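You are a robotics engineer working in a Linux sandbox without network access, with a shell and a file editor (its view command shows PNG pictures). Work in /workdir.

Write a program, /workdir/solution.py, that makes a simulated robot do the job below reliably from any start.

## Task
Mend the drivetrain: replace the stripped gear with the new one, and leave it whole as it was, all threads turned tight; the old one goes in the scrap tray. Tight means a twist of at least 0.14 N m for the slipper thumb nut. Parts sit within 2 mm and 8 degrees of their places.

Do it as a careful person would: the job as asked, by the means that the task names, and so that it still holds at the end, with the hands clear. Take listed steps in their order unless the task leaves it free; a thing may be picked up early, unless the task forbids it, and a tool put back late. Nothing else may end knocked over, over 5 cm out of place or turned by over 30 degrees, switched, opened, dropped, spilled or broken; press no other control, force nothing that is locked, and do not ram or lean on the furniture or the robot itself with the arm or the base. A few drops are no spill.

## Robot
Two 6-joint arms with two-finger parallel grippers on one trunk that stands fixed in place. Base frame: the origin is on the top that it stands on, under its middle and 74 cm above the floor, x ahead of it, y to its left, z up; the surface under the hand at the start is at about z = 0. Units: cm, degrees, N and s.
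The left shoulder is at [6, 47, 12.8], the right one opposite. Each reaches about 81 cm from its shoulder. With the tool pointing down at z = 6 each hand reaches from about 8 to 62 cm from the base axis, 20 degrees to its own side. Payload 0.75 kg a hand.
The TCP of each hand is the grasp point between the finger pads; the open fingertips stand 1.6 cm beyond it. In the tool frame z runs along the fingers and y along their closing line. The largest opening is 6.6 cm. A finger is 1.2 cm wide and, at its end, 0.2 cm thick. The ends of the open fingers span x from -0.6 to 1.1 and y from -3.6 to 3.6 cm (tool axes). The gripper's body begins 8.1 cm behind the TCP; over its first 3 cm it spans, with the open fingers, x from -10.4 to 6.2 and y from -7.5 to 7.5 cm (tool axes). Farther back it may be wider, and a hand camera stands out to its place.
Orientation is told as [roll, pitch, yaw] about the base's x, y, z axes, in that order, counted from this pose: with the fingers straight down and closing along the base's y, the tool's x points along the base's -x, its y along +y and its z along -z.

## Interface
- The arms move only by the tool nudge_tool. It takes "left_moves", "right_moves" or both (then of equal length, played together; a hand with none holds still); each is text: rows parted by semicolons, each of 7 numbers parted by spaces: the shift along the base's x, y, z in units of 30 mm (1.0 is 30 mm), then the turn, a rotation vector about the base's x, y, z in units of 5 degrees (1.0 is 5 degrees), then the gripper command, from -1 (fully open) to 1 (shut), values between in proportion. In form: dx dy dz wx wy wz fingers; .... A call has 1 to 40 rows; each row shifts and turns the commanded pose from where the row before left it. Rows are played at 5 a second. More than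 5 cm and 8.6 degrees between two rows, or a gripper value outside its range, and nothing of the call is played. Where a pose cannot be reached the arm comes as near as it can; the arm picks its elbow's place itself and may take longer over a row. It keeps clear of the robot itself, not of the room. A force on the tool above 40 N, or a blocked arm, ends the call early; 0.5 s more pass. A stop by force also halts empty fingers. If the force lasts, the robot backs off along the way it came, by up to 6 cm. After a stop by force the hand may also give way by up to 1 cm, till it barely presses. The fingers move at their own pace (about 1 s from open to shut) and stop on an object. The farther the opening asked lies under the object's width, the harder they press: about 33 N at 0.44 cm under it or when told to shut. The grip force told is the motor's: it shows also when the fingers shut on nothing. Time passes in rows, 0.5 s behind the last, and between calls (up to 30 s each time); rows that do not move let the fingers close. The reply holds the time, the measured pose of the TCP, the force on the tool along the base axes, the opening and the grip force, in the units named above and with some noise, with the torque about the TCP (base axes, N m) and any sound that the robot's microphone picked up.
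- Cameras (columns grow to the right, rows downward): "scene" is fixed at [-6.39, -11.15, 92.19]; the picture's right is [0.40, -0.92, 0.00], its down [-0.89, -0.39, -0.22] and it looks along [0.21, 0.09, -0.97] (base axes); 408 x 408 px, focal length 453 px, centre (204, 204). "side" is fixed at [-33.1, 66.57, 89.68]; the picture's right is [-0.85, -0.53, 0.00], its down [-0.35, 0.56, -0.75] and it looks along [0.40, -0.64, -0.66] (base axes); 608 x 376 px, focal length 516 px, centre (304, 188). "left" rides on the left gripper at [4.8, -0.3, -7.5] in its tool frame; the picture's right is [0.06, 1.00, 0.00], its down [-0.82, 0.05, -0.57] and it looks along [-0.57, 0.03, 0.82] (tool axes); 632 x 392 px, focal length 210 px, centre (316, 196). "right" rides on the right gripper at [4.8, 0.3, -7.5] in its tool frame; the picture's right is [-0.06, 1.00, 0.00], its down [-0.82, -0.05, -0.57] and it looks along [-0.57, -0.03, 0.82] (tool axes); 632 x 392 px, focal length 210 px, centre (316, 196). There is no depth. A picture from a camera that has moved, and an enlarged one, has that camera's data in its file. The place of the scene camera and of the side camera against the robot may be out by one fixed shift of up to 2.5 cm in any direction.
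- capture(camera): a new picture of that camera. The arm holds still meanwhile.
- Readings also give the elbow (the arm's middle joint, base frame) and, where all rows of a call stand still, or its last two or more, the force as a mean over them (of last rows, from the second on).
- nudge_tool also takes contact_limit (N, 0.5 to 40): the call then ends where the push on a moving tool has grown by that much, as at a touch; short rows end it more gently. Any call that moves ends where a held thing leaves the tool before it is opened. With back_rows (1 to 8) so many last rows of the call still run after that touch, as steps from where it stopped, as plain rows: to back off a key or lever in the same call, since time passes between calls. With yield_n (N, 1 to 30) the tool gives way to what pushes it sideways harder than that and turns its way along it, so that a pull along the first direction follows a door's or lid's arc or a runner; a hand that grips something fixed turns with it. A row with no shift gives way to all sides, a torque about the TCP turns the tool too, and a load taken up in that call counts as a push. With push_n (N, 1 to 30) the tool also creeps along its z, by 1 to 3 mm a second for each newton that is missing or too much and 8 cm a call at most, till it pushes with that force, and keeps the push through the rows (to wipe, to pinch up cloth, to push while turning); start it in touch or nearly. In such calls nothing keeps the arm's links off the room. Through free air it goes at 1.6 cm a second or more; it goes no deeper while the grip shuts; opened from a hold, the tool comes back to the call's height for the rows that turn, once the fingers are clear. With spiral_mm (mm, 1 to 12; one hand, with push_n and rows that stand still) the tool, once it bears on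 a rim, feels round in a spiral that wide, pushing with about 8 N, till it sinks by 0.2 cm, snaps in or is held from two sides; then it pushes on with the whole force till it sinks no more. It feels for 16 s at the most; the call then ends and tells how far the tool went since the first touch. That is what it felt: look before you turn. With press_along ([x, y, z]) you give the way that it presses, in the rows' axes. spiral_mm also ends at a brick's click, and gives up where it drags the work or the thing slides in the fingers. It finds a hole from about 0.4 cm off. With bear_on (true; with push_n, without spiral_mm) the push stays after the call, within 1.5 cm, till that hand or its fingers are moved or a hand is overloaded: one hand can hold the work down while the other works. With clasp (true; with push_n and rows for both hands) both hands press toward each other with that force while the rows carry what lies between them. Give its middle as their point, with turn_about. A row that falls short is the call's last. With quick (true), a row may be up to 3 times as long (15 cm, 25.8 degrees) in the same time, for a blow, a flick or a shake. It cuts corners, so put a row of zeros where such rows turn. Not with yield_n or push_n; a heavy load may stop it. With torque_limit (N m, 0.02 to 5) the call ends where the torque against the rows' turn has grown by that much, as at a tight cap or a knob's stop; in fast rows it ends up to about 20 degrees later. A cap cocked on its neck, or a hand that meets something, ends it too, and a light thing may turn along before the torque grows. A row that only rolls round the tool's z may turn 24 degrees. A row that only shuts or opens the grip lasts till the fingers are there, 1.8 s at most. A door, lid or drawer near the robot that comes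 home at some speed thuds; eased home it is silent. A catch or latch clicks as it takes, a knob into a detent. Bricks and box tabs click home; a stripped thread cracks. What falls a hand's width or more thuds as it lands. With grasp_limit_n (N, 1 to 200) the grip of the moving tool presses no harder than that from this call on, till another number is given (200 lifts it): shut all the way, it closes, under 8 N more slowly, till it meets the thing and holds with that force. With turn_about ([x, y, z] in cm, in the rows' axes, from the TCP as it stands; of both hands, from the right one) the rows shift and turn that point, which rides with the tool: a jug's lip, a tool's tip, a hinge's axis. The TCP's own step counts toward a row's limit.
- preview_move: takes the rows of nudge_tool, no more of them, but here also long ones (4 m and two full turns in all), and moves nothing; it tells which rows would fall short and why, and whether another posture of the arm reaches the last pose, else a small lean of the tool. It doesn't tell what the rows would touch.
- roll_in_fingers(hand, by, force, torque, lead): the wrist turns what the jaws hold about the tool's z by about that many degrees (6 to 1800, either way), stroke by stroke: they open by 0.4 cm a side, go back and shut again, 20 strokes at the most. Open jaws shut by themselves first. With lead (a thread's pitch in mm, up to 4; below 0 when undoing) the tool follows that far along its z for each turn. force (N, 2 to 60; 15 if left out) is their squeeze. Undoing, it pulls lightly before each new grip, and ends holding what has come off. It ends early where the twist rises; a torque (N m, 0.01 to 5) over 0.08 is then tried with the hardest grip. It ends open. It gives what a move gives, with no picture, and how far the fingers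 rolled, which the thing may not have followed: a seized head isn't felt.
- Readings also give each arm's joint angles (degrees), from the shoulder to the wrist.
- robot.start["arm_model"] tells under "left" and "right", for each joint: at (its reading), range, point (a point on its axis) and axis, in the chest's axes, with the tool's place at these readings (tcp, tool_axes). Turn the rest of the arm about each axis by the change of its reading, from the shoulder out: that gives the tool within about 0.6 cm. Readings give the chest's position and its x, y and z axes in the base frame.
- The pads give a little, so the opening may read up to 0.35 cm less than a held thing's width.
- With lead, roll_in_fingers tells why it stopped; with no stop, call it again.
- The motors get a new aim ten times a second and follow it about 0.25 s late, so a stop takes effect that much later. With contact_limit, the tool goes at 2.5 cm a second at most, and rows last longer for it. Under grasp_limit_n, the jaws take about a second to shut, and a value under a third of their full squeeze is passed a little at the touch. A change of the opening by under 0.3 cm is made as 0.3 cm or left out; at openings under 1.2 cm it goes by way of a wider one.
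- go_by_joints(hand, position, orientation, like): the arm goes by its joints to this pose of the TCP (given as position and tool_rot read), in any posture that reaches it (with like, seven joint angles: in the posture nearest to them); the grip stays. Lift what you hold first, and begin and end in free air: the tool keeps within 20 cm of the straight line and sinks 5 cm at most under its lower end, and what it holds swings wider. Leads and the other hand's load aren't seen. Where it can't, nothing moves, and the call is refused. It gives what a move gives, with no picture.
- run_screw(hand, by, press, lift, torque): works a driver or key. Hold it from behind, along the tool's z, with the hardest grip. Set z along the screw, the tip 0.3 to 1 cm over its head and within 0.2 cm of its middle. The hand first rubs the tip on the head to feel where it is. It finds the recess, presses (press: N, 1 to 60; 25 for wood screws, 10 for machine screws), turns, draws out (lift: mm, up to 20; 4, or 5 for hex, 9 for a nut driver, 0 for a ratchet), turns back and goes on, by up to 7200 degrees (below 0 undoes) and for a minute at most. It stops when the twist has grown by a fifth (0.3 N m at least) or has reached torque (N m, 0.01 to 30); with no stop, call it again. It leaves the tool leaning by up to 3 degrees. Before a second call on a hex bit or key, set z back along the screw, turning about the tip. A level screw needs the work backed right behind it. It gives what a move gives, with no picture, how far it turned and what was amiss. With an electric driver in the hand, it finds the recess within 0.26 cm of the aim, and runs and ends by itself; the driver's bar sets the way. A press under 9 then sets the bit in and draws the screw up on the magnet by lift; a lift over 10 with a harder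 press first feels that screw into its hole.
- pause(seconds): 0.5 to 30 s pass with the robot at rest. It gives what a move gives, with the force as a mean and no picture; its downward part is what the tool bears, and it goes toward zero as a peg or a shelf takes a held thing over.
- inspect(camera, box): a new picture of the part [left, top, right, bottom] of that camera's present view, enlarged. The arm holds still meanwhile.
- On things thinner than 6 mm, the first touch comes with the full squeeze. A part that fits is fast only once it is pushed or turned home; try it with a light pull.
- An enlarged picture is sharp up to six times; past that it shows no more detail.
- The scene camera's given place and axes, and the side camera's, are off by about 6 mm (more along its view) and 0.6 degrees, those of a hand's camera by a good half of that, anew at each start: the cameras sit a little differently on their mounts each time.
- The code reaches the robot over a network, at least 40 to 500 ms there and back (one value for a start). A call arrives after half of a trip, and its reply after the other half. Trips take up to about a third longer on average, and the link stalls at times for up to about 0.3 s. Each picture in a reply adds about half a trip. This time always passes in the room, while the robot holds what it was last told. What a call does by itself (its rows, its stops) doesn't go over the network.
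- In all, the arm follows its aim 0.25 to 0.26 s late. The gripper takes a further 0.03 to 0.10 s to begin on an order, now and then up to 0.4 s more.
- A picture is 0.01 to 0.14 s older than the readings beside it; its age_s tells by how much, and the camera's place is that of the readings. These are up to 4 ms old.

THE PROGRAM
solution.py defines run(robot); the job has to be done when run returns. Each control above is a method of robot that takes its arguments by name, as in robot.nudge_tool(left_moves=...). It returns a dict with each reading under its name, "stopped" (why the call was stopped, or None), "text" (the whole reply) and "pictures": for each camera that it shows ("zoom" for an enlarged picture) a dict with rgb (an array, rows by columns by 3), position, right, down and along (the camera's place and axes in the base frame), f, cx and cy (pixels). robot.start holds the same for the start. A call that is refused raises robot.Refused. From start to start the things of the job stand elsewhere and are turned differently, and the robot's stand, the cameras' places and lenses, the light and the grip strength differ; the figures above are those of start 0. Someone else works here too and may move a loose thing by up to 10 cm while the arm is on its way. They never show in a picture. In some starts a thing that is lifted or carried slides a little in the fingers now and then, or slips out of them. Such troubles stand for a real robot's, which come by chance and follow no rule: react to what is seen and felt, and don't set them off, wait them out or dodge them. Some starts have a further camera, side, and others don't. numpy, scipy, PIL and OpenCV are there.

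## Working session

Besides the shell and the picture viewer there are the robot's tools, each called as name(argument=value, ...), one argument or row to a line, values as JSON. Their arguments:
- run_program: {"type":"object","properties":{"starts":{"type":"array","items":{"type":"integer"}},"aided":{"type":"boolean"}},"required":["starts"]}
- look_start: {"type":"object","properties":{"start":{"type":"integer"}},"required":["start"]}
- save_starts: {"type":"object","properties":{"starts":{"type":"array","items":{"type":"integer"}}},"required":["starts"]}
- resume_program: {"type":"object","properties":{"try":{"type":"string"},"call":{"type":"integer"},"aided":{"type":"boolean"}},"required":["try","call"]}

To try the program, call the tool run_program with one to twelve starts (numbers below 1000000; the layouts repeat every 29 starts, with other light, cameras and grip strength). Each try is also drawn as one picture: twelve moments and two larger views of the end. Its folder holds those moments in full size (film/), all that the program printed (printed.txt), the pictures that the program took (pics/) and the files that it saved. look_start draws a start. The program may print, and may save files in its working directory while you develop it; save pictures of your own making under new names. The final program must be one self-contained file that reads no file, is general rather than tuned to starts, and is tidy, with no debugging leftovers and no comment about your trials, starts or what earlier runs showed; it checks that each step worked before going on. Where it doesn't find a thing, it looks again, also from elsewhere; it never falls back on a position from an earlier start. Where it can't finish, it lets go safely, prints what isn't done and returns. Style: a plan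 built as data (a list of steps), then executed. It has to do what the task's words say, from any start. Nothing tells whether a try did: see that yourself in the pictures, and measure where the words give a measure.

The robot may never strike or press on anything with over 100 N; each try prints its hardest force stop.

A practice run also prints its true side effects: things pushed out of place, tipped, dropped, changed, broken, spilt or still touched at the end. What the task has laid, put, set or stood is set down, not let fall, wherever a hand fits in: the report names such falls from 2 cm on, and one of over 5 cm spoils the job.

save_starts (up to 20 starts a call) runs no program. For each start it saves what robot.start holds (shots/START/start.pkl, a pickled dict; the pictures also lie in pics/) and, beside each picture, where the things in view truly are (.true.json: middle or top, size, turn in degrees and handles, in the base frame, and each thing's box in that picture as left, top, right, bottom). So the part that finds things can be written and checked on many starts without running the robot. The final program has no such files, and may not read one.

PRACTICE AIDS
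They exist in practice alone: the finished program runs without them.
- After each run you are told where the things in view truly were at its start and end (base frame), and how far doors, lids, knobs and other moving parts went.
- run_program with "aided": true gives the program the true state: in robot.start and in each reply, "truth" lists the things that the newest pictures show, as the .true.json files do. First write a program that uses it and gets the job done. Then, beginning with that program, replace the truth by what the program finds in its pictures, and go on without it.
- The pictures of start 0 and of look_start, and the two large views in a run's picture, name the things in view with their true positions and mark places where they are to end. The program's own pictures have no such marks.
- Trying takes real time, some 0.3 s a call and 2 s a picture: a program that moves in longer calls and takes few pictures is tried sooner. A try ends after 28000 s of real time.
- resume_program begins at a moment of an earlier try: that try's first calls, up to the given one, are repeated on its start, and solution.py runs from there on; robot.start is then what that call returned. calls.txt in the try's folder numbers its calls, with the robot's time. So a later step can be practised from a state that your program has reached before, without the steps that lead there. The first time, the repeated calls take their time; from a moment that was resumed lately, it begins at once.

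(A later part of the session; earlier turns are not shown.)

run_program(
  starts=[0,15,25,5],
  aided=true,
)

```text
start 0: the program ran to its end; ended at 210 s after 152 calls; force stops 0; side effects: sp gear is still touched; picture: runs/018_start0/film.png
truly, at the start (base frame, cm): motor unit middle [19.8, -2.2, 4.5], turned -69.0 degrees; new gear middle [18.2, 19.0, 1.9], turned -96.0 degrees; slipper thumb nut middle [19.3, -0.7, 9.2], turned -69.0 degrees; stripped gear middle [19.3, -0.7, 8.0], turned -69.0 degrees; scrap top [16.3, -24.1, 0.4], turned -67.0 degrees; leaflet middle [43.0, 0.1, 13.3], turned -78.0 degrees; spares board middle [15.7, 19.2, 1.0], turned -96.0 degrees; scrap tray middle [16.3, -24.1, 1.4], turned -67.0 degrees; orange phase lead middle [40.4, -45.9, 1.0]; orange bullet plug middle [49.6, -43.7, 1.3], turned -90.0 degrees; second lead board middle [42.8, -45.9, 0.4], turned -90.0 degrees; orange bullet plug middle [49.6, -48.1, 1.3], turned -90.0 degrees; blue phase lead middle [40.4, 41.7, 1.0]; blue bullet plug middle [49.5, 39.5, 1.3], turned -90.0 degrees; blue bullet plug middle [49.5, 43.9, 1.3], turned -90.0 degrees; first lead board middle [42.8, 46.2, 0.4], turned -90.0 degrees
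truly, at the end (base frame, cm): motor unit middle [19.7, -2.2, 4.5], turned -70.0 degrees; new gear middle [18.2, 18.6, 3.5], turned -96.0 degrees; slipper thumb nut middle [26.1, -34.0, 0.7], turned -156.0 degrees; stripped gear middle [16.2, -24.0, 0.9], turned -76.0 degrees; scrap top [16.3, -24.3, 0.4], turned -67.0 degrees; spares board middle [15.7, 19.2, 1.0], turned -96.0 degrees; scrap tray middle [16.3, -24.3, 1.4], turned -67.0 degrees; orange phase lead middle [40.4, -45.9, 1.0]; leaflet middle [43.0, 0.1, 13.3], turned -78.0 degrees; second lead board middle [42.8, -45.9, 0.4], turned -90.0 degrees; blue phase lead middle [40.4, 41.7, 1.0]; orange bullet plug middle [49.6, -43.7, 1.3], turned -90.0 degrees; orange bullet plug middle [49.6, -48.1, 1.3], turned -90.0 degrees; first lead board middle [42.8, 46.2, 0.4], turned -90.0 degrees; blue bullet plug middle [49.5, 39.5, 1.3], turned -90.0 degrees; yellow phase lead middle [40.3, 50.7, 1.0]
ipped gear [-0.03  0.   -2.23] lean [-0.1 -0.5] yaw -37.9 share 0.98 88 gap 4.88 mot[19.7, -2.2, 4.5] y-70 t0 sli[26.1, -34.0, 0.7] y-156 t0 str[16.2, -24.1, 1.1] y-76 t1 new[18.2, 19.0, 1.9] y-96 t0
c127 t182 sink lag 0.47 n 3 r [ 15.68 -23.29   2.22] yaw -39.4 lean 0.7 F [-1. -3. 24.] Mz 0.13 gap 4.88 mot[19.7, -2.2, 4.5] y-70 t0 sli[26.1, -34.0, 0.7] y-156 t0 str[16.3, -23.9, 0.9] y-76 t0 new[18.2, 19.0, 1.9] y-96 t0
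c130 t186 released r [ 15.66 -23.47   5.31] yaw -39.7 lean 0.5 F [-1.  0. -7.] Mz -0.08 gap 6.57 mot[19.7, -2.2, 4.5] y-70 t0 sli[26.1, -34.0, 0.7] y-156 t0 str[16.2, -24.0, 0.9] y-76 t0 new[18.2, 19.0, 1.9] y-96 t0
   go r [ 15.7 -23.5  14.5] in 1.5 n 1  [-0.11 -0.21  0.08 -0.37  0.26 -0.38]
   go r [ 24. -32.  22.] in 1.0 n 1  [-0.04 -0.51  0.34  0.54 -2.45  0.31]
===== scrap_old_gear c132 t189 mot[19.7, -2.2, 4.5] y-70 t0 sli[26.1, -34.0, 0.7] y-156 t0 str[16.2, -24.0, 0.9] y-76 t0 new[18.2, 19.0, 1.9] y-96 t0
   go l [17.  3. 23.] in 1.0 n 1  [ 0.09  0.33  0.99 -0.7   0.3  -0.2 ]
  see v027 l motor unit WIDE [18.98 -1.04  0.01] lean [0. 0.] yaw -70.6 share 1.00 189 tilt [0.5 0.9]
  see v028 l new gear [18.35 18.82  1.08] lean [ 0.5 -0.2] yaw 17.5 share 1.00 80 tilt [0.5 0.9]
   go l [18.3 18.8 14.5] in 1.0 n 1  [ 0.06 -0.29 -0.37  0.26 -0.05 -0.29]
  see v029 l new gear [18.19 18.51  1.54] lean [ 0.  -0.1] yaw 22.5 share 0.99 90 tilt [0.3 0.9]
   go l [18.2 18.5 14.5] in 1.0 n 1  [0.06 0.02 0.14 0.12 0.01 0.39]
  see v030 l new gear [18.26 18.45  1.51] lean [-0.3 -0.4] yaw 22.4 share 1.00 91 tilt [0.4 0.9]
   go l [18.3 18.5  7.2] in 0.4 n 1  [ 0.07 -0.18 -0.1  -0.08 -0.29 -0.01]
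  see v031 l new gear [18.13 18.41  1.5 ] lean [-0.6 -0.3] yaw 22.5 share 1.00 90 tilt [0.3 0.9]
   go l [18.1 18.4  4.7] in 0.12 n 2  [ 0.03  0.02 -0.06  0.28  0.4  -0.22]
  see v032 l new gear [18.07 18.39  1.46] lean [-0.5 -0.4] yaw 22.5 share 0.97 88 tilt [0.4 0.9]
   go l [18.1 18.4  3.2] in 0.08 n 2  [ 0.06  0.03 -0.11  0.39  0.13  0.29]
  see v033 l new gear [18.08 18.4   1.45] lean [-0.5 -0.5] yaw 22.3 share 0.96 87 tilt [0.4 0.9]
  grasp new gear [-0.04  0.11 -1.89] lean [ 0.3 -0.1] yaw 89.9 gap 4.85
  load v034 new gear [-0.03  0.   -1.89] lean [-0.1 -0.3] yaw 89.9 share 0.84 76 gap 4.85 mot[19.7, -2.2, 4.5] y-70 t0 sli[26.1, -34.0, 0.7] y-156 t0 str[16.2, -24.0, 0.9] y-76 t0 new[18.2, 18.6, 3.5] y-96 t0
===== take_new_gear c152 t210 mot[19.7, -2.2, 4.5] y-70 t0 sli[26.1, -34.0, 0.7] y-156 t0 str[16.2, -24.0, 0.9] y-76 t0 new[18.2, 18.6, 3.5] y-96 t0

start 15: the program ran to its end; ended at 21 s after 14 calls; force stops 0; side effects: none; picture: runs/018_start15/film.png
truly, at the start (base frame, cm): motor unit middle [11.7, -4.4, 4.5], turned -87.0 degrees; new gear middle [11.0, 16.1, 1.9], turned -79.0 degrees; slipper thumb nut middle [11.6, -2.8, 9.2], turned -87.0 degrees; stripped gear middle [11.6, -2.8, 8.0], turned -87.0 degrees; scrap top [10.8, -25.8, 0.4], turned -118.0 degrees; leaflet middle [36.4, -8.6, 13.3], turned -80.0 degrees; spares board middle [8.5, 15.6, 1.0], turned -79.0 degrees; scrap tray middle [10.8, -25.8, 1.4], turned -118.0 degrees; orange phase lead middle [35.4, -50.9, 1.0]; orange bullet plug middle [44.6, -48.7, 1.3], turned -90.0 degrees; second lead board middle [37.8, -50.9, 0.4], turned -90.0 degrees; orange bullet plug middle [44.6, -53.1, 1.3], turned -90.0 degrees; blue phase lead middle [35.4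, 36.7, 1.0]
truly, at the end (base frame, cm): motor unit middle [11.7, -4.4, 4.5], turned -87.0 degrees; new gear middle [11.0, 16.1, 1.9], turned -79.0 degrees; slipper thumb nut middle [11.6, -2.8, 9.2], turned -87.0 degrees; stripped gear middle [11.6, -2.8, 8.0], turned -87.0 degrees; scrap top [10.8, -25.8, 0.4], turned -118.0 degrees; leaflet middle [36.4, -8.6, 13.3], turned -80.0 degrees; blue phase lead middle [35.4, 36.7, 1.0]; first lead board middle [37.8, 41.2, 0.4], turned -90.0 degrees; yellow phase lead middle [35.3, 45.7, 1.0]; spares board middle [8.5, 15.6, 1.0], turned -79.0 degrees; blue bullet plug middle [44.5, 34.5, 1.3], turned -90.0 degrees; blue bullet plug middle [44.5, 38.9, 1.3], turned -90.0 degrees; scrap tray middle [10.8, -25.8, 1.4], turned -118.0 degrees; yellow bullet plug middle [44.5, 43.5, 1.3], turned -90.0 degrees
   go l [18. 22. 24.] in 1.0 n 1  [ 0.02 -0.13 -0.7  -0.21 -0.21 -0.4 ]
   go l [24. 32. 22.] in 1.0 n 1  [-0.06 -0.18 -0.1  -0.2  -0.4   0.3 ]
   go r [ 18. -22.  24.] in 1.0 n 1  [ 0.01 -0.04  0.48  1.7  -0.28 -0.11]
   go r [ 24. -32.  22.] in 1.0 n 1  [ 0.27  0.03 -0.56  1.    0.7  -0.09]
===== seat_cameras c8 t11 mot[11.7, -4.4, 4.5] y-87 t0 sli[11.6, -2.8, 9.2] y-87 t0 str[11.6, -2.8, 8.0] y-87 t0 new[11.0, 16.1, 1.9] y-79 t0
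   go r [17. -3. 23.] in 1.0 n 2  [-0.18 -0.17 -0.19 -0.1  -0.3   0.3 ]
  see v001 r motor unit [11.83 -2.67  0.04] lean [-0.  0.] yaw -91.6 share 0.97 160 tilt [ 0.1 -0.3]
  !! c13 None None ["right hand out of reach, approached as far as the arm can: row 3 (row 3: the arm would meet the robot's body; short by 0.7 cm and 6.0 degrees)"]
  !! c14 None None ["right hand out of reach, approached as far as the arm can: row 1 (row 1: the arm would meet the robot's body; short by 0.7 cm and 6.0 degrees)"]
TROUBLE the right hand is held up: out of reach

start 25: the program ran to its end; ended at 254 s after 160 calls; force stops 1, the hardest at 50 N; side effects: sp gear is still touched; picture: runs/018_start25/film.png
truly, at the start (base frame, cm): motor unit middle [18.4, -6.2, 4.5], turned -154.0 degrees; new gear middle [17.1, 16.8, 1.9], turned -105.0 degrees; slipper thumb nut middle [19.8, -5.5, 9.2], turned -154.0 degrees; stripped gear middle [19.8, -5.5, 8.0], turned -154.0 degrees; scrap top [14.8, -24.2, 0.4], turned -111.0 degrees; leaflet middle [42.7, -2.9, 13.3], turned -100.0 degrees; spares board middle [14.6, 17.4, 1.0], turned -105.0 degrees; scrap tray middle [14.8, -24.2, 1.4], turned -111.0 degrees; orange phase lead middle [40.3, -45.9, 1.0]; second lead board middle [42.8, -45.9, 0.4], turned -90.0 degrees; orange bullet plug middle [49.5, -43.7, 1.3], turned -90.0 degrees; orange bullet plug middle [49.5, -48.1, 1.3], turned -90.0 degrees
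truly, at the end (base frame, cm): motor unit middle [18.6, -6.8, 4.5], turned -158.0 degrees; new gear middle [17.1, 16.8, 3.3], turned -105.0 degrees; slipper thumb nut middle [25.8, -30.3, 0.7], turned 114.0 degrees; stripped gear middle [14.5, -24.5, 0.9], turned -156.0 degrees; scrap top [14.9, -24.2, 0.4], turned -111.0 degrees; spares board middle [14.6, 17.4, 1.0], turned -105.0 degrees; scrap tray middle [14.9, -24.2, 1.4], turned -111.0 degrees; orange phase lead middle [40.3, -45.9, 1.0]; second lead board middle [42.8, -45.9, 0.4], turned -90.0 degrees; leaflet middle [42.7, -2.9, 13.3], turned -100.0 degrees; blue phase lead middle [40.4, 41.7, 1.0]; orange bullet plug middle [49.5, -43.7, 1.3], turned -90.0 degrees; orange bullet plug middle [49.5, -48.1, 1.3], turned -90.0 degrees; first lead board middle [42.8, 46.2, 0.4], turned -90.0 degrees; blue bullet plug middle [49.5, 39.5, 1.3], turned -90.0 degrees; yellow phase lead middle [40.3, 50.7, 1.0]
 !! c131 stopped in row 2 (right hand): the force on the tool passed its limit at 50 N (the readings are from after the stop); the commanded pose is now the measured one None []
c131 t216 sink lag 0.77 n 4 r [ 14.52 -24.4    2.29] yaw 0.1 lean 0.2 F [-0. -3.  3.] Mz -0.01 gap 4.87 mot[18.6, -6.8, 4.5] y-158 t0 sli[25.8, -30.3, 0.7] y114 t0 str[14.7, -24.2, 1.0] y-156 t0 new[17.1, 16.8, 1.9] y-105 t0
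c134 t221 released r [ 14.43 -24.31   5.94] yaw 0.2 lean 0.4 F [ 1.  0. -8.] Mz -0.07 gap 6.57 mot[18.6, -6.8, 4.5] y-158 t0 sli[25.8, -30.3, 0.7] y114 t0 str[14.5, -24.5, 0.9] y-156 t0 new[17.1, 16.8, 1.9] y-105 t0
   go r [ 14.4 -24.3  14.5] in 1.5 n 1  [-0.1  -0.25 -0.06 -0.37 -0.08 -0.18]
   go r [ 24. -32.  22.] in 1.0 n 1  [-0.09 -0.31  0.11  1.41 -1.82 -0.04]
===== scrap_old_gear c136 t225 mot[18.6, -6.8, 4.5] y-158 t0 sli[25.8, -30.3, 0.7] y114 t0 str[14.5, -24.5, 0.9] y-156 t0 new[17.1, 16.8, 1.9] y-105 t0
   go l [17.  3. 23.] in 1.0 n 2  [-0.14 -0.06 -0.07 -0.2   0.    0.  ]
  see v027 l motor unit WIDE [20.43 -5.92 -0.33] lean [0. 0.] yaw -157.9 share 1.00 170 tilt [-0.9  1.7]
  see v028 l new gear [17.47 17.17  1.18] lean [ 0.6 -0.3] yaw 12.5 share 1.00 81 tilt [-0.9  1.7]
   go l [17.5 17.2 14.5] in 1.0 n 1  [-0.2  -0.48 -0.88  0.46  0.04  0.1 ]
  see v029 l new gear [17.46 17.06  1.41] lean [0.6 0.3] yaw 13.9 share 1.00 90 tilt [-1.1  1.6]
   go l [17.5 17.1 14.5] in 1.0 n 1  [-0.11 -0.02  0.18 -0.17 -0.19 -0.16]
  see v030 l new gear [17.46 17.1   1.42] lean [0.4 0.5] yaw 13.7 share 1.00 89 tilt [-1.   1.6]
   go l [17.5 17.1  7.1] in 0.4 n 1  [ 0.07  0.04  0.01  0.01 -0.32 -0.05]
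  see v031 l new gear [17.41 17.01  1.44] lean [0.7 0.4] yaw 13.4 share 0.92 83 tilt [-1.   1.6]
   go l [17.4 17.   4.6] in 0.12 n 1  [-0.09 -0.06  0.03 -0.24  0.12 -0.06]
  see v032 l new gear [17.44 16.95  1.45] lean [-0.3  0.4] yaw 13.1 share 0.84 76 tilt [-1.   1.6]
   go l [17.4 17.   3.1] in 0.08 n 6 FAILED [-0.02 -0.05 -0.15  0.35 -0.06 -0.14]
  see v033 l new gear [17.4  17.    1.25] lean [0.2 0.5] yaw 13.0 share 0.84 76 tilt [-1.   1.6]
  grasp new gear [-0.06  0.08 -2.16] lean [0.8 0.6] yaw 21.0 gap 4.87
  load v034 new gear [-0.06  0.03 -2.07] lean [1.  0.7] yaw 21.6 share 0.73 65 gap 4.87 mot[18.6, -6.8, 4.5] y-158 t0 sli[25.8, -30.3, 0.7] y114 t0 str[14.5, -24.5, 0.9] y-156 t0 new[17.1, 16.8, 3.3] y-105 t0
===== take_new_gear c160 t253 mot[18.6, -6.8, 4.5] y-158 t0 sli[25.8, -30.3, 0.7] y114 t0 str[14.5, -24.5, 0.9] y-156 t0 new[17.1, 16.8, 3.3] y-105 t0

start 5: the program ran to its end; ended at 19 s after 14 calls; force stops 0; side effects: none; picture: runs/018_start5/film.png
truly, at the start (base frame, cm): motor unit middle [15.3, -6.5, 4.5], turned -83.0 degrees; new gear middle [10.5, 14.8, 1.9], turned -92.0 degrees; slipper thumb nut middle [15.1, -4.9, 9.2], turned -83.0 degrees; stripped gear middle [15.1, -4.9, 8.0], turned -83.0 degrees; scrap top [12.7, -26.9, 0.4], turned -105.0 degrees; leaflet middle [36.0, -3.9, 13.3], turned -94.0 degrees; orange bullet plug middle [44.5, -48.7, 1.3], turned -90.0 degrees; orange phase lead middle [35.3, -50.9, 1.0]; second lead board middle [37.8, -50.9, 0.4], turned -90.0 degrees; orange bullet plug middle [44.5, -53.1, 1.3], turned -90.0 degrees; spares board middle [8.0, 14.9, 1.0], turned -92.0 degrees; scrap tray middle [12.7, -26.9, 1.4], turned -105.0 degrees; blue phase lead middle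 [35.4, 36.7, 1.0]
truly, at the end (base frame, cm): motor unit middle [15.3, -6.5, 4.5], turned -83.0 degrees; new gear middle [10.5, 14.8, 1.9], turned -92.0 degrees; slipper thumb nut middle [15.1, -4.9, 9.2], turned -83.0 degrees; stripped gear middle [15.1, -4.9, 8.0], turned -83.0 degrees; scrap top [12.7, -26.9, 0.4], turned -105.0 degrees; leaflet middle [36.0, -3.9, 13.3], turned -94.0 degrees; blue phase lead middle [35.4, 36.7, 1.0]; first lead board middle [37.8, 41.2, 0.4], turned -90.0 degrees; yellow phase lead middle [35.3, 45.7, 1.0]; spares board middle [8.0, 14.9, 1.0], turned -92.0 degrees; blue bullet plug middle [44.5, 34.5, 1.3], turned -90.0 degrees; scrap tray middle [12.7, -26.9, 1.4], turned -105.0 degrees; blue bullet plug middle [44.5, 38.9, 1.3], turned -90.0 degrees; yellow bullet plug middle [44.5, 43.5, 1.3], turned -90.0 degrees; yellow bullet plug middle [44.5, 47.9, 1.3], turned -90.0 degrees
   go l [18. 22. 24.] in 1.0 n 1  [-0.05 -0.08 -0.65 -0.14 -0.   -0.4 ]
   go l [24. 32. 22.] in 1.0 n 1  [ 0.06 -0.36 -0.15 -0.1  -0.2   0.2 ]
   go r [ 18. -22.  24.] in 1.0 n 1  [ 0.01 -0.03  0.16  1.41 -0.28  0.09]
   go r [ 24. -32.  22.] in 1.0 n 1  [ 0.12  0.23 -0.39  1.5   0.4  -0.09]
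===== seat_cameras c8 t10 mot[15.3, -6.5, 4.5] y-83 t0 sli[15.1, -4.9, 9.2] y-83 t0 str[15.1, -4.9, 8.0] y-83 t0 new[10.5, 14.8, 1.9] y-92 t0
   go r [17. -3. 23.] in 1.0 n 2  [-0.16 -0.14  0.09  0.2   0.1  -0.1 ]
  see v001 r motor unit [14.76 -4.68  0.15] lean [ 0. -0.] yaw -84.1 share 1.00 231 tilt [-1.6 -0.7]
  !! c13 None None ["right hand out of reach, approached as far as the arm can: row 6 (row 6: the arm would meet the robot's body; short by 0.8 cm and 7.0 degrees)"]
  !! c14 None None ["right hand out of reach, approached as far as the arm can: row 1 (row 1: the arm would meet the robot's body; short by 0.7 cm and 7.0 degrees)"]
TROUBLE the right hand is held up: out of reach
```

```bash
cd /workdir && ls && ls src dev runs | head -100 && wc -l src/*.py dev/dbg.py && cat src/10_geometry.py src/20_shapes.py
```

```text
dev
pics
runs
shots
solution.py
src
start0
dev:
ba1.py
ba2.py
base0.py
build.sh
c1.py
c2.py
c3.py
c4.py
common.py
dbg.py
e.py
e1.py
f1.py
f2.py
j1.py
lay.py
lib.py
m.png
mont.py
plot.py
scenes0.png
scenes1.png
tab.py
trk0.py
vis0.py

runs:
003_start0
004_start0
005_start0
006_start0
007_start1
008_start0
009_start0
010_start0
011_start0
012_start0
013_start0
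014_start0
015_start0
016_start0
017_start0
017_start2
017_start3
018_start0
018_start15
018_start25
018_start5

src:
10_geometry.py
20_shapes.py
30_vision.py
35_things.py
40_hand.py
50_handling.py
60_job.py
   78 src/10_geometry.py
   76 src/20_shapes.py
  162 src/30_vision.py
   98 src/35_things.py
  169 src/40_hand.py
  120 src/50_handling.py
  100 src/60_job.py
   77 dev/dbg.py
  880 total
"""Mend the drivetrain: nut off, stripped gear to the scrap tray, new gear on, nut on and tight.

The arm's readings are millimetres and degrees off, so every grasp and every fit is steered by the
hand's own camera: outline models of the parts are fitted to its pictures, and the camera's seat on
the hand is found from the fingertips.  Units are cm, degrees and N; poses are 4 x 4 matrices.
"""
from collections import namedtuple

import cv2
import numpy as np
from scipy.ndimage import gaussian_filter1d
from scipy.spatial.transform import Rotation

inv, norm = np.linalg.inv, np.linalg.norm


class Trouble(Exception):
    """A step did not work."""


# ---------------------------------------------------------------------------------------- geometry

DOWN = np.diag([-1.0, 1.0, -1.0])  # tool axes with the fingers straight down, at zero yaw


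def pose(rotation=np.eye(3), place=(0, 0, 0)):
    result = np.eye(4)
    result[:3, :3], result[:3, 3] = rotation, place
    return result


def turn(vector):
    return Rotation.from_rotvec(np.array(vector, float), degrees=True).as_matrix()


def turn_vector(rotation):
    return Rotation.from_matrix(rotation).as_rotvec(degrees=True)


def upright(place, yaw=0.0):
    return pose(turn([0, 0, yaw]), place)


def pointing_down(place, yaw=0.0):
    return pose(turn([0, 0, yaw]) @ DOWN, place)


def shifted(frame, shift):
    return pose(frame[:3, :3], frame[:3, 3] + shift)


def apply(frame, points):
    return np.asarray(points, float) @ frame[:3, :3].T + frame[:3, 3]


def difference(goal, now):
    """The shift and the turn vector that lead from one pose to another."""
    return np.r_[goal[:3, 3] - now[:3, 3], turn_vector(goal[:3, :3] @ now[:3, :3].T)]


def yaw_of(frame):
    return float(np.degrees(np.arctan2(-frame[0, 1], frame[1, 1])))


def lean_of(frame):
    return float(np.degrees(np.arccos(min(1.0, abs(frame[2, 2])))))


def levelling(frame):
    """The least rotation that stands the frame's z axis upright."""
    axis = np.cross(frame[:3, 2], [0, 0, 1])
    return turn(axis / max(norm(axis), 1e-9) * np.degrees(np.arctan2(norm(axis), frame[2, 2])))


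def wrapped(angle, period=360.0):
    return (angle + period / 2) % period - period / 2


# ------------------------------------------------------------------------------ shapes of the parts

# A shape is a list of upright prisms.  Each has outline points with outward normals, a height range,
# and the mix of R, G and B that falls on leaving it (None: the prism only hides what lies below it).
# "teeth" is the pitch of a toothed outline, below 0 where it follows the roots instead of the tips;
# "face" is "far" where only the far top edge shows well.
Prism = namedtuple("Prism", "xy normals low high colour teeth face", defaults=(0.0, "all"))

RED, GREY_ON_RED, GREY_ON_WOOD = (1, -1.3, 0), (-1, 1.3, 0), (-1, -0.3, 0.6)
OWN, HOLE = -1.0, 1.0  # in place of a mix: the sign of the distance from the colour of the part's top


def circle(radius, count, centre=(0, 0)):
    angles = np.arange(count) * 2 * np.pi / count
    normals = np.c_[np.cos(angles), np.sin(angles)]
    return normals * radius + centre, normals


def polygon(corners, spacing, margin=0.03):
    points, normals = [], []
    for a, b in zip(corners, np.roll(corners, -1, 0)):
        count = max(2, round(norm(b - a) / spacing))
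        along = margin + (1 - 2 * margin) * (np.arange(count) + 0.5) / count
        points.append(a + along[:, None] * (b - a))
        normals.append(np.tile([b[1] - a[1], a[0] - b[0]] / norm(b - a), (count, 1)))
    return np.vstack(points), np.vstack(normals)


def rectangle(middle, length, width, spacing, radius=0.0):
    corners = []
    for k, (sx, sy) in enumerate([(1, 1), (-1, 1), (-1, -1), (1, -1)]):
        for angle in np.radians(90 * k + np.array([0, 30, 60, 90] if radius else [0])):
            corners.append((middle + sx * (length / 2 - radius) + radius * np.cos(angle),
                            sy * (width / 2 - radius) + radius * np.sin(angle)))
    return polygon(np.array(corners), spacing)


GEAR_RADIUS, GEAR_HEIGHT = 2.6, 1.0
NUT_RADIUS, NUT_HEIGHT = 1.09, 1.4
BASE_TOP, PLATE_TOP, GEAR_SEAT, BOSS_TOP, NUT_SEAT, STUD_TOP = 1.5, 7.0, 7.5, 8.4, 8.5, 9.1
PINION_X = 3.25
PITCH, THREAD_TURNS = 0.08, 6.25
TRAY_FLOOR, TRAY_RIM = 0.4, 2.8

# The motor unit: origin on the bench under the shaft, x toward the pinion and a flat of the hub.
MOTOR_SHAPE = [
    Prism(*rectangle(0.505, 10.2, 5.19, 0.25, 1.16), 6.79, PLATE_TOP, RED),
    Prism(*rectangle(1.62, 14.97, 9.96, 0.4), 0.05, 1.49, GREY_ON_WOOD),
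    Prism(*rectangle(0.5, 10.6, 5.4, 2.0), BASE_TOP, 6.79, None),
    Prism(*circle(0.9, 12, (PINION_X, 0)), 7.1, 8.6, None),
    Prism(*circle(GEAR_RADIUS, 24), GEAR_SEAT, NUT_SEAT, None),
    Prism(*circle(NUT_RADIUS, 12), NUT_SEAT, NUT_SEAT + NUT_HEIGHT, None),
] + [Prism(*circle(0.28, 10, (x, side * y)), PLATE_TOP, PLATE_TOP + 0.05, GREY_ON_RED)
     for x, y in ((-3.6, 1.5), (4.0, 1.4)) for side in (-1, 1)]

# Loose things: origin in the middle of the underside; a gear's x points to a flat of its bore.
NUT_SHAPE = [
    Prism(*circle(NUT_RADIUS, 64), 0.0, NUT_HEIGHT, OWN, 0.17, "far"),
    Prism(*circle(0.27, 16), NUT_HEIGHT, NUT_HEIGHT, HOLE),
]
GEAR_SHAPE = [
    Prism(*circle(GEAR_RADIUS, 80), 0.0, GEAR_HEIGHT, OWN, 0.33, "far"),
    Prism(*polygon(circle(0.75, 12)[0][1::2], 0.13, 0.12), GEAR_HEIGHT, GEAR_HEIGHT, HOLE),
]
STRIPPED_SHAPE = [Prism(*circle(2.4, 80), 0.0, GEAR_HEIGHT, OWN, -0.33, "far"), GEAR_SHAPE[1]]
TRAY_SHAPE = [Prism(*rectangle(0.0, 13.0, 12.0, 0.4, 0.9), TRAY_RIM - 0.2, TRAY_RIM - 0.1, RED)]

# One finger at the widest opening, in tool axes, as the hand's camera sees its outline:
# outer edge, end, inner edge.
WIDEST, FINGERTIP = 6.6, 1.6
FINGER_EDGES = np.array([[(1.309, 4.206, -0.5), (0.835, 3.454, 1.6)],
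                         [(0.835, 3.303, 1.6), (-0.153, 3.303, 1.6)],
                         [(-0.153, 3.303, 1.6), (-1.45, 3.621, -2.5)]])
FINGER_ROOT = np.array([(2.3, 6.4, -4.5), (-1.9, 3.3, -4.5), (-1.9, 6.4, -4.5)])
```

```bash
cd /workdir && cat src/30_vision.py src/35_things.py
```

```text
# ------------------------------------------------------------------------------------------- vision

Fit = namedtuple("Fit", "pose share count")  # share of the visible outline that was met, and its points
MAP_CELL = 0.25


def told_camera(picture):
    axes = np.array([picture["right"], picture["down"], picture["along"]], float).T
    return pose(Rotation.from_matrix(axes).as_matrix(), picture["position"])


class View:
    """A picture, the pose of its camera, and the point clouds of bodies that block its view."""

    def __init__(self, picture, camera, blockers=()):
        self.rgb = np.asarray(picture["rgb"], np.float32)
        self.f, self.centre = float(picture["f"]), np.array([picture["cx"], picture["cy"]], float)
        self.camera, self.blockers = camera, list(blockers)

    def project(self, points):
        q = apply(inv(self.camera), points)
        return q[..., :2] / np.maximum(q[..., 2:], 0.1) * self.f + self.centre

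    def sample(self, pixels):
        flat = (pixels.reshape(len(pixels), -1, 2) - 0.5).astype(np.float32)
        values = cv2.remap(self.rgb, flat, None, cv2.INTER_LINEAR, borderMode=cv2.BORDER_REPLICATE)
        return values.reshape(pixels.shape[:-1] + (3,))

    def shows(self, pixels, blockers=(), margin=3):
        """Which pixels lie in the picture and clear of the blocking bodies."""
        height, width = self.rgb.shape[:2]
        mask = np.zeros((height, width), np.uint8)
        for cloud in self.blockers + list(blockers):
            hull = cv2.convexHull(np.clip(self.project(cloud), -9000, 9000).astype(np.int32))
            cv2.fillConvexPoly(mask, hull, 1)
            cv2.polylines(mask, [hull], True, 1, 2 * margin)
        u, v = pixels[..., 0], pixels[..., 1]
        inside = (u > margin) & (u < width - margin) & (v > margin) & (v < height - margin)
        return inside & (mask[np.clip(v, 0, height - 1).astype(int), np.clip(u, 0, width - 1).astype(int)] == 0)

    def from_above(self, middle, height, half_size):
        """The picture redrawn as a map of a level plane: colours, what is seen, and each cell's place."""
        steps = np.arange(-half_size, half_size + MAP_CELL / 2, MAP_CELL)
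        x, y = np.meshgrid(middle[0] + steps, middle[1] + steps)
        places = np.dstack([x, y, np.full(x.shape, height)])
        pixels = self.project(places)
        return self.sample(pixels), self.shows(pixels, margin=1), places


def cloud_of(prism, frame, widened=1.0):
    rings = [np.c_[prism.xy * widened, np.full(len(prism.xy), z)] for z in (prism.low, prism.high)]
    return apply(frame, np.vstack(rings))


def image_normals(view, points, tangents, outward):
    """Pixels of outline points, with the outline's unit tangent and outward normal in the picture."""
    pixels = view.project(points)
    along = view.project(points + 0.01 * tangents) - pixels
    along /= np.maximum(norm(along, axis=1, keepdims=True), 1e-9)
    across = np.c_[along[:, 1], -along[:, 0]]
    across *= np.sign(((view.project(points + 0.01 * outward) - pixels) * across).sum(1))[:, None]
    return pixels, along, across


def find_edges(view, pixels, along, across, colour, reach, teeth=0.0, own=None):
    """Searches across an outline for the steepest fall of a colour mix."""
    offsets = np.arange(-reach - 2, reach + 2.01, 0.5)
    sideways = np.linspace(-1, 1, 9 if teeth else 3) * max(1.0, 0.55 * abs(teeth))
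    grid = (pixels[:, None, None] + offsets[None, :, None, None] * across[:, None, None]
            + sideways[None, None, :, None] * along[:, None, None])
    rgb = view.sample(grid)
    mix = colour * norm(rgb - own, axis=-1) if colour in (OWN, HOLE) else rgb @ np.array(colour, np.float32)
    profile = mix.max(2) if teeth > 0 else mix.min(2) if teeth < 0 else mix.mean(2)
    fall = -gaussian_filter1d(profile, 1.5, axis=1, order=1)[:, 3:-3]
    best = fall.argmax(1)
    peak = np.clip(best, 1, fall.shape[1] - 2)
    a, b, c = (fall[np.arange(len(pixels)), peak + k] for k in (-1, 0, 1))
    offset = offsets[3:-3][peak] + 0.25 * (a - c) / np.minimum(a - 2 * b + c, -1e-6)
    return pixels + offset[:, None] * across, (best == peak) & (b > 2.0)


def match_outline(view, shape, frame, reach):
    """For the visible outline of a shape: its points, the edges found for them, the edges' normals."""
    eye = apply(inv(frame), view.camera[:3, 3])
    top = view.project(apply(frame, np.c_[0.65 * shape[0].xy, np.full(len(shape[0].xy), shape[0].high)]))
    own, matches = np.median(view.sample(top), 0), []
    for prism in shape:
        if prism.colour is None:
            continue
        near = ((eye[:2] - prism.xy) * prism.normals).sum(1) > 0
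        points = np.c_[prism.xy, np.where(near, prism.low, prism.high)]
        outward = np.c_[prism.normals, np.zeros(len(points))] @ frame[:3, :3].T
        pixels, along, across = image_normals(view, apply(frame, points), np.cross(frame[:3, 2], outward), outward)
        above = [cloud_of(other, frame) for other in shape
                 if other.low >= prism.high - 0.01 and other.high > other.low + 0.1]
        keep = view.shows(pixels, above) & ~(near & (prism.face == "far"))
        if keep.any():
            teeth = prism.teeth * view.f / norm(eye - points[0])
            edges, met = find_edges(view, pixels[keep], along[keep], across[keep], prism.colour, reach, teeth, own)
            matches.append((points[keep], edges, across[keep], met))
    return [np.concatenate(column) for column in zip(*matches)]


def solve_pose(view, frame, points, edges, normals, guess, doubt, scale):
    """Robust least squares on the distances to the edges, held to the guess within the given doubt."""
    pivot = points.mean(0)

    def moved(base, x):
        return base @ pose(place=pivot) @ pose(turn(x[3:]), x[:3]) @ pose(place=-pivot)

    def misses(candidate):
        return ((view.project(apply(candidate, points)) - edges) * normals).sum(1)

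    stiffness = np.diag(1 / np.square(doubt))
    for _ in range(6):
        miss = misses(frame)
        slope = np.array([(misses(moved(frame, 1e-3 * axis)) - miss) * 1e3 for axis in np.eye(6)]).T
        weighted = slope.T / (1 + (miss / scale) ** 2)
        drift = inv(guess) @ frame
        drift = np.r_[apply(drift, pivot) - pivot, turn_vector(drift[:3, :3])]
        frame = moved(frame, -np.linalg.solve(weighted @ slope + stiffness, weighted @ miss + stiffness @ drift))
    return frame, misses(frame)


def fit_shape(view, shape, guess, reach, doubt=(1, 1, 1, 4, 4, 10)):
    """Fits a shape to the picture's edges, from a guess that is up to reach (cm) off."""
    depth = norm(apply(guess, [0, 0, shape[0].high]) - view.camera[:3, 3])
    frame, pixels = guess, max(3.0, reach * view.f / depth)
    for pixels in list(np.geomspace(pixels, 3.0, 5)) + [3.0]:
        match = match_outline(view, shape, frame, pixels)
        if not match or match[3].sum() < 8:
            return Fit(guess, 0.0, 0)
        points, edges, normals, met = match
        frame, miss = solve_pose(view, frame, points[met], edges[met], normals[met], guess, doubt, pixels / 5)
    count = int((abs(miss) < 1.2).sum())
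    return Fit(frame, count / len(met), count)


def fit_fingertips(view):
    """The tool's pose and the share of the open fingers' outline met, in a view given in tool axes."""
    points, tangents = [], []
    for side in (1, -1):
        for (a, b), ends in zip(FINGER_EDGES * [1, side, 1], ((0, 0.9), (0.15, 0.85), (0.05, 1))):
            points.append(a + np.linspace(*ends, 14)[:, None] * (b - a))
            tangents.append(np.tile(side * (b - a) / norm(b - a), (14, 1)))
    points, tangents = np.vstack(points), np.vstack(tangents)
    outward = np.cross(points - view.camera[:3, 3], tangents)
    pixels, along, across = image_normals(view, points, tangents, outward)
    steps = np.arange(-0.9, 0.91, 0.06)
    shifts = np.stack(np.meshgrid(steps, steps, np.arange(-1.4, 1.41, 0.2)), -1).reshape(-1, 3) @ view.camera[:3, :3].T
    pixels = view.project(points + shifts[:, None])
    step = np.log(view.sample(pixels + 1.5 * across)[..., 0] + 10) - np.log(view.sample(pixels - 1.5 * across)[..., 0] + 10)
    frame = pose(place=shifts[np.clip(step, 0, 0.4).mean(1).argmax()])
    for reach in (4, 3, 2):
        pixels, along, across = image_normals(view, apply(frame, points), tangents, outward)
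        edges, met = find_edges(view, pixels, along, across, (-1, 0, 0), reach)
        if met.sum() < 8:
            return Fit(np.eye(4), 0.0, 0)
        frame, miss = solve_pose(view, frame, points[met], edges[met], across[met], np.eye(4), (1, 1, 1, 0.1, 0.1, 0.1), 0.6)
    return Fit(frame, float((abs(miss) < 0.8).sum() / len(points)), int(met.sum()))


# ------------------------------------------------------------------------------- finding the things

def redness(rgb, bench):
    return ((rgb[..., 0] - rgb[..., 1:].max(-1)) / (rgb[..., 0] + 15) - 0.3) / 0.2


def blueness(rgb, bench):
    return ((rgb[..., 2] - np.maximum(rgb[..., 0], 0.9 * rgb[..., 1])) / (rgb[..., 2] + 15) - 0.22) / 0.15


def whiteness(rgb, bench):
    return np.minimum((rgb.min(-1) / (rgb.max(-1) + 1) - 0.7) / 0.1, (rgb.max(-1) / bench - 0.55) / 0.15)


def darkness(rgb, bench):
    return np.minimum((rgb.min(-1) / (rgb.max(-1) + 1) - 0.4) / 0.1, (0.68 - rgb.max(-1) / bench) / 0.12)


def plate_template(x, y):
    plate = (abs(x - 0.5) < 5.1) & (abs(y) < 2.6)
    band = (abs(x - 0.5) < 6.3) & (abs(y) < 3.8) & ~plate
    radius = np.hypot(x, y)
    return 1.0 * (plate & (radius > 2.6) & (np.hypot(x - PINION_X, y) > 0.9)) - 0.7 * band - 1.0 * (radius < 1.2)


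def tray_template(x, y):
    outside = np.maximum(abs(x) - 6.5, abs(y) - 6.0)
    return 1.0 * ((outside < 0) & (outside > -2.5)) - 1.0 * ((outside >= 0) & (outside < 1.5))


def disc_template(radius):
    return lambda x, y: 1.0 * (np.hypot(x, y) < radius) - 1.0 * (abs(np.hypot(x, y) - 1.25 * radius) < 0.2 * radius)


# A thing is sought by matching its template to the evidence of its colour on level maps, for each
# height that it may stand at.  "yaws" are tried in matching, "twins" are the turns that look alike.
Thing = namedtuple("Thing", "name shape evidence template size heights yaws twins")

MOTOR = Thing("motor unit", MOTOR_SHAPE, redness, plate_template, 8.0, [0], range(0, 180, 5), [0, 180])
TRAY = Thing("scrap tray", TRAY_SHAPE, redness, tray_template, 11.0, [0], range(0, 180, 10), [0, 90])
NUT = Thing("nut", NUT_SHAPE, blueness, disc_template(NUT_RADIUS), 1.8, [0.5, 8], [0], [0])
NEW_GEAR = Thing("new gear", GEAR_SHAPE, whiteness, disc_template(GEAR_RADIUS), 4.0, [1, 8], [0], [0, 20, 40])
OLD_GEAR = NEW_GEAR._replace(name="stripped gear", shape=STRIPPED_SHAPE, evidence=darkness)


def best_matches(evidence, places, thing):
    """The best places and yaws of a thing's template on a map."""
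    steps = np.arange(-thing.size, thing.size + MAP_CELL / 2, MAP_CELL)
    x, y = np.meshgrid(steps, steps)
    scores = []
    for yaw in np.radians(thing.yaws):
        kernel = thing.template(x * np.cos(yaw) + y * np.sin(yaw), y * np.cos(yaw) - x * np.sin(yaw))
        scores.append(cv2.filter2D(evidence, -1, kernel / kernel[kernel > 0].sum(), borderType=cv2.BORDER_CONSTANT))
    score, which = np.max(scores, 0), np.argmax(scores, 0)
    for _ in range(3):
        at = np.unravel_index(score.argmax(), score.shape)
        if score[at] > 0.25:
            yield places[at][:2], thing.yaws[which[at]]
        score[norm(places - places[at], axis=-1) < 0.5 * thing.size] = -1


def refine(view, thing, guess, reach):
    """The thing's pose near a guess, or None if the picture does not bear it out."""
    doubt = (1, 1, 1, 4, 4, 10) if thing is MOTOR or thing is TRAY else (1, 1, 1, 1, 1, 20)
    fit = fit_shape(view, thing.shape, fit_shape(view, thing.shape, guess, reach, doubt).pose, reach / 3, doubt)
    return fit if fit.share > 0.65 and fit.count > (60 if thing is MOTOR else 25) and lean_of(fit.pose) < 15 else None


def detect(view, thing, middle, half_size):
    """The best fit of a thing anywhere in a square of the bench, or None."""
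    fits = []
    for height in thing.heights:
        rgb, seen, places = view.from_above(middle, height + thing.shape[0].high, half_size)
        evidence = np.clip(thing.evidence(rgb, np.percentile(view.rgb[::8, ::8, 0], 80)), 0, 1) * seen
        for place, yaw in best_matches(evidence, places, thing):
            for twin in thing.twins:
                guess = upright([*place, height], yaw + twin)
                if thing is MOTOR:
                    guess = guess @ pose(place=(-0.5 * bool(twin), 0, 0))
                    guess = fit_shape(view, MOTOR_SHAPE[:1] + MOTOR_SHAPE[3:6], guess, 1.2, (2, 2, 2, 1, 1, 10)).pose
                fit = refine(view, thing, guess, min(1.0, 0.25 * thing.size))
                if fit and abs(fit.pose[2, 3] - height) < 3.5:
                    fits.append(fit)
    return max(fits, key=lambda fit: fit.share, default=None)


def bare_spot(view, middle, allowed):
    """The place on the bare bench with the most room around it, and that room."""
    rgb, seen, places = view.from_above(middle, 0.0, 20.0)
    shade = cv2.blur(rgb, (3, 3)) + 1
    bench = np.median(shade[seen], 0)
    hue = norm(shade / shade.sum(-1, keepdims=True) - bench / bench.sum(), axis=-1)
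    bare = seen & (hue < 0.06) & (shade.sum(-1) > 0.5 * bench.sum())
    room = cv2.distanceTransform(np.pad(bare, 1).astype(np.uint8), cv2.DIST_L2, 5)[1:-1, 1:-1] * MAP_CELL * allowed(places)
    at = np.unravel_index((np.minimum(room, 6.0) - 0.05 * norm(places[..., :2] - middle, axis=-1)).argmax(), room.shape)
    return places[at], room[at]
```

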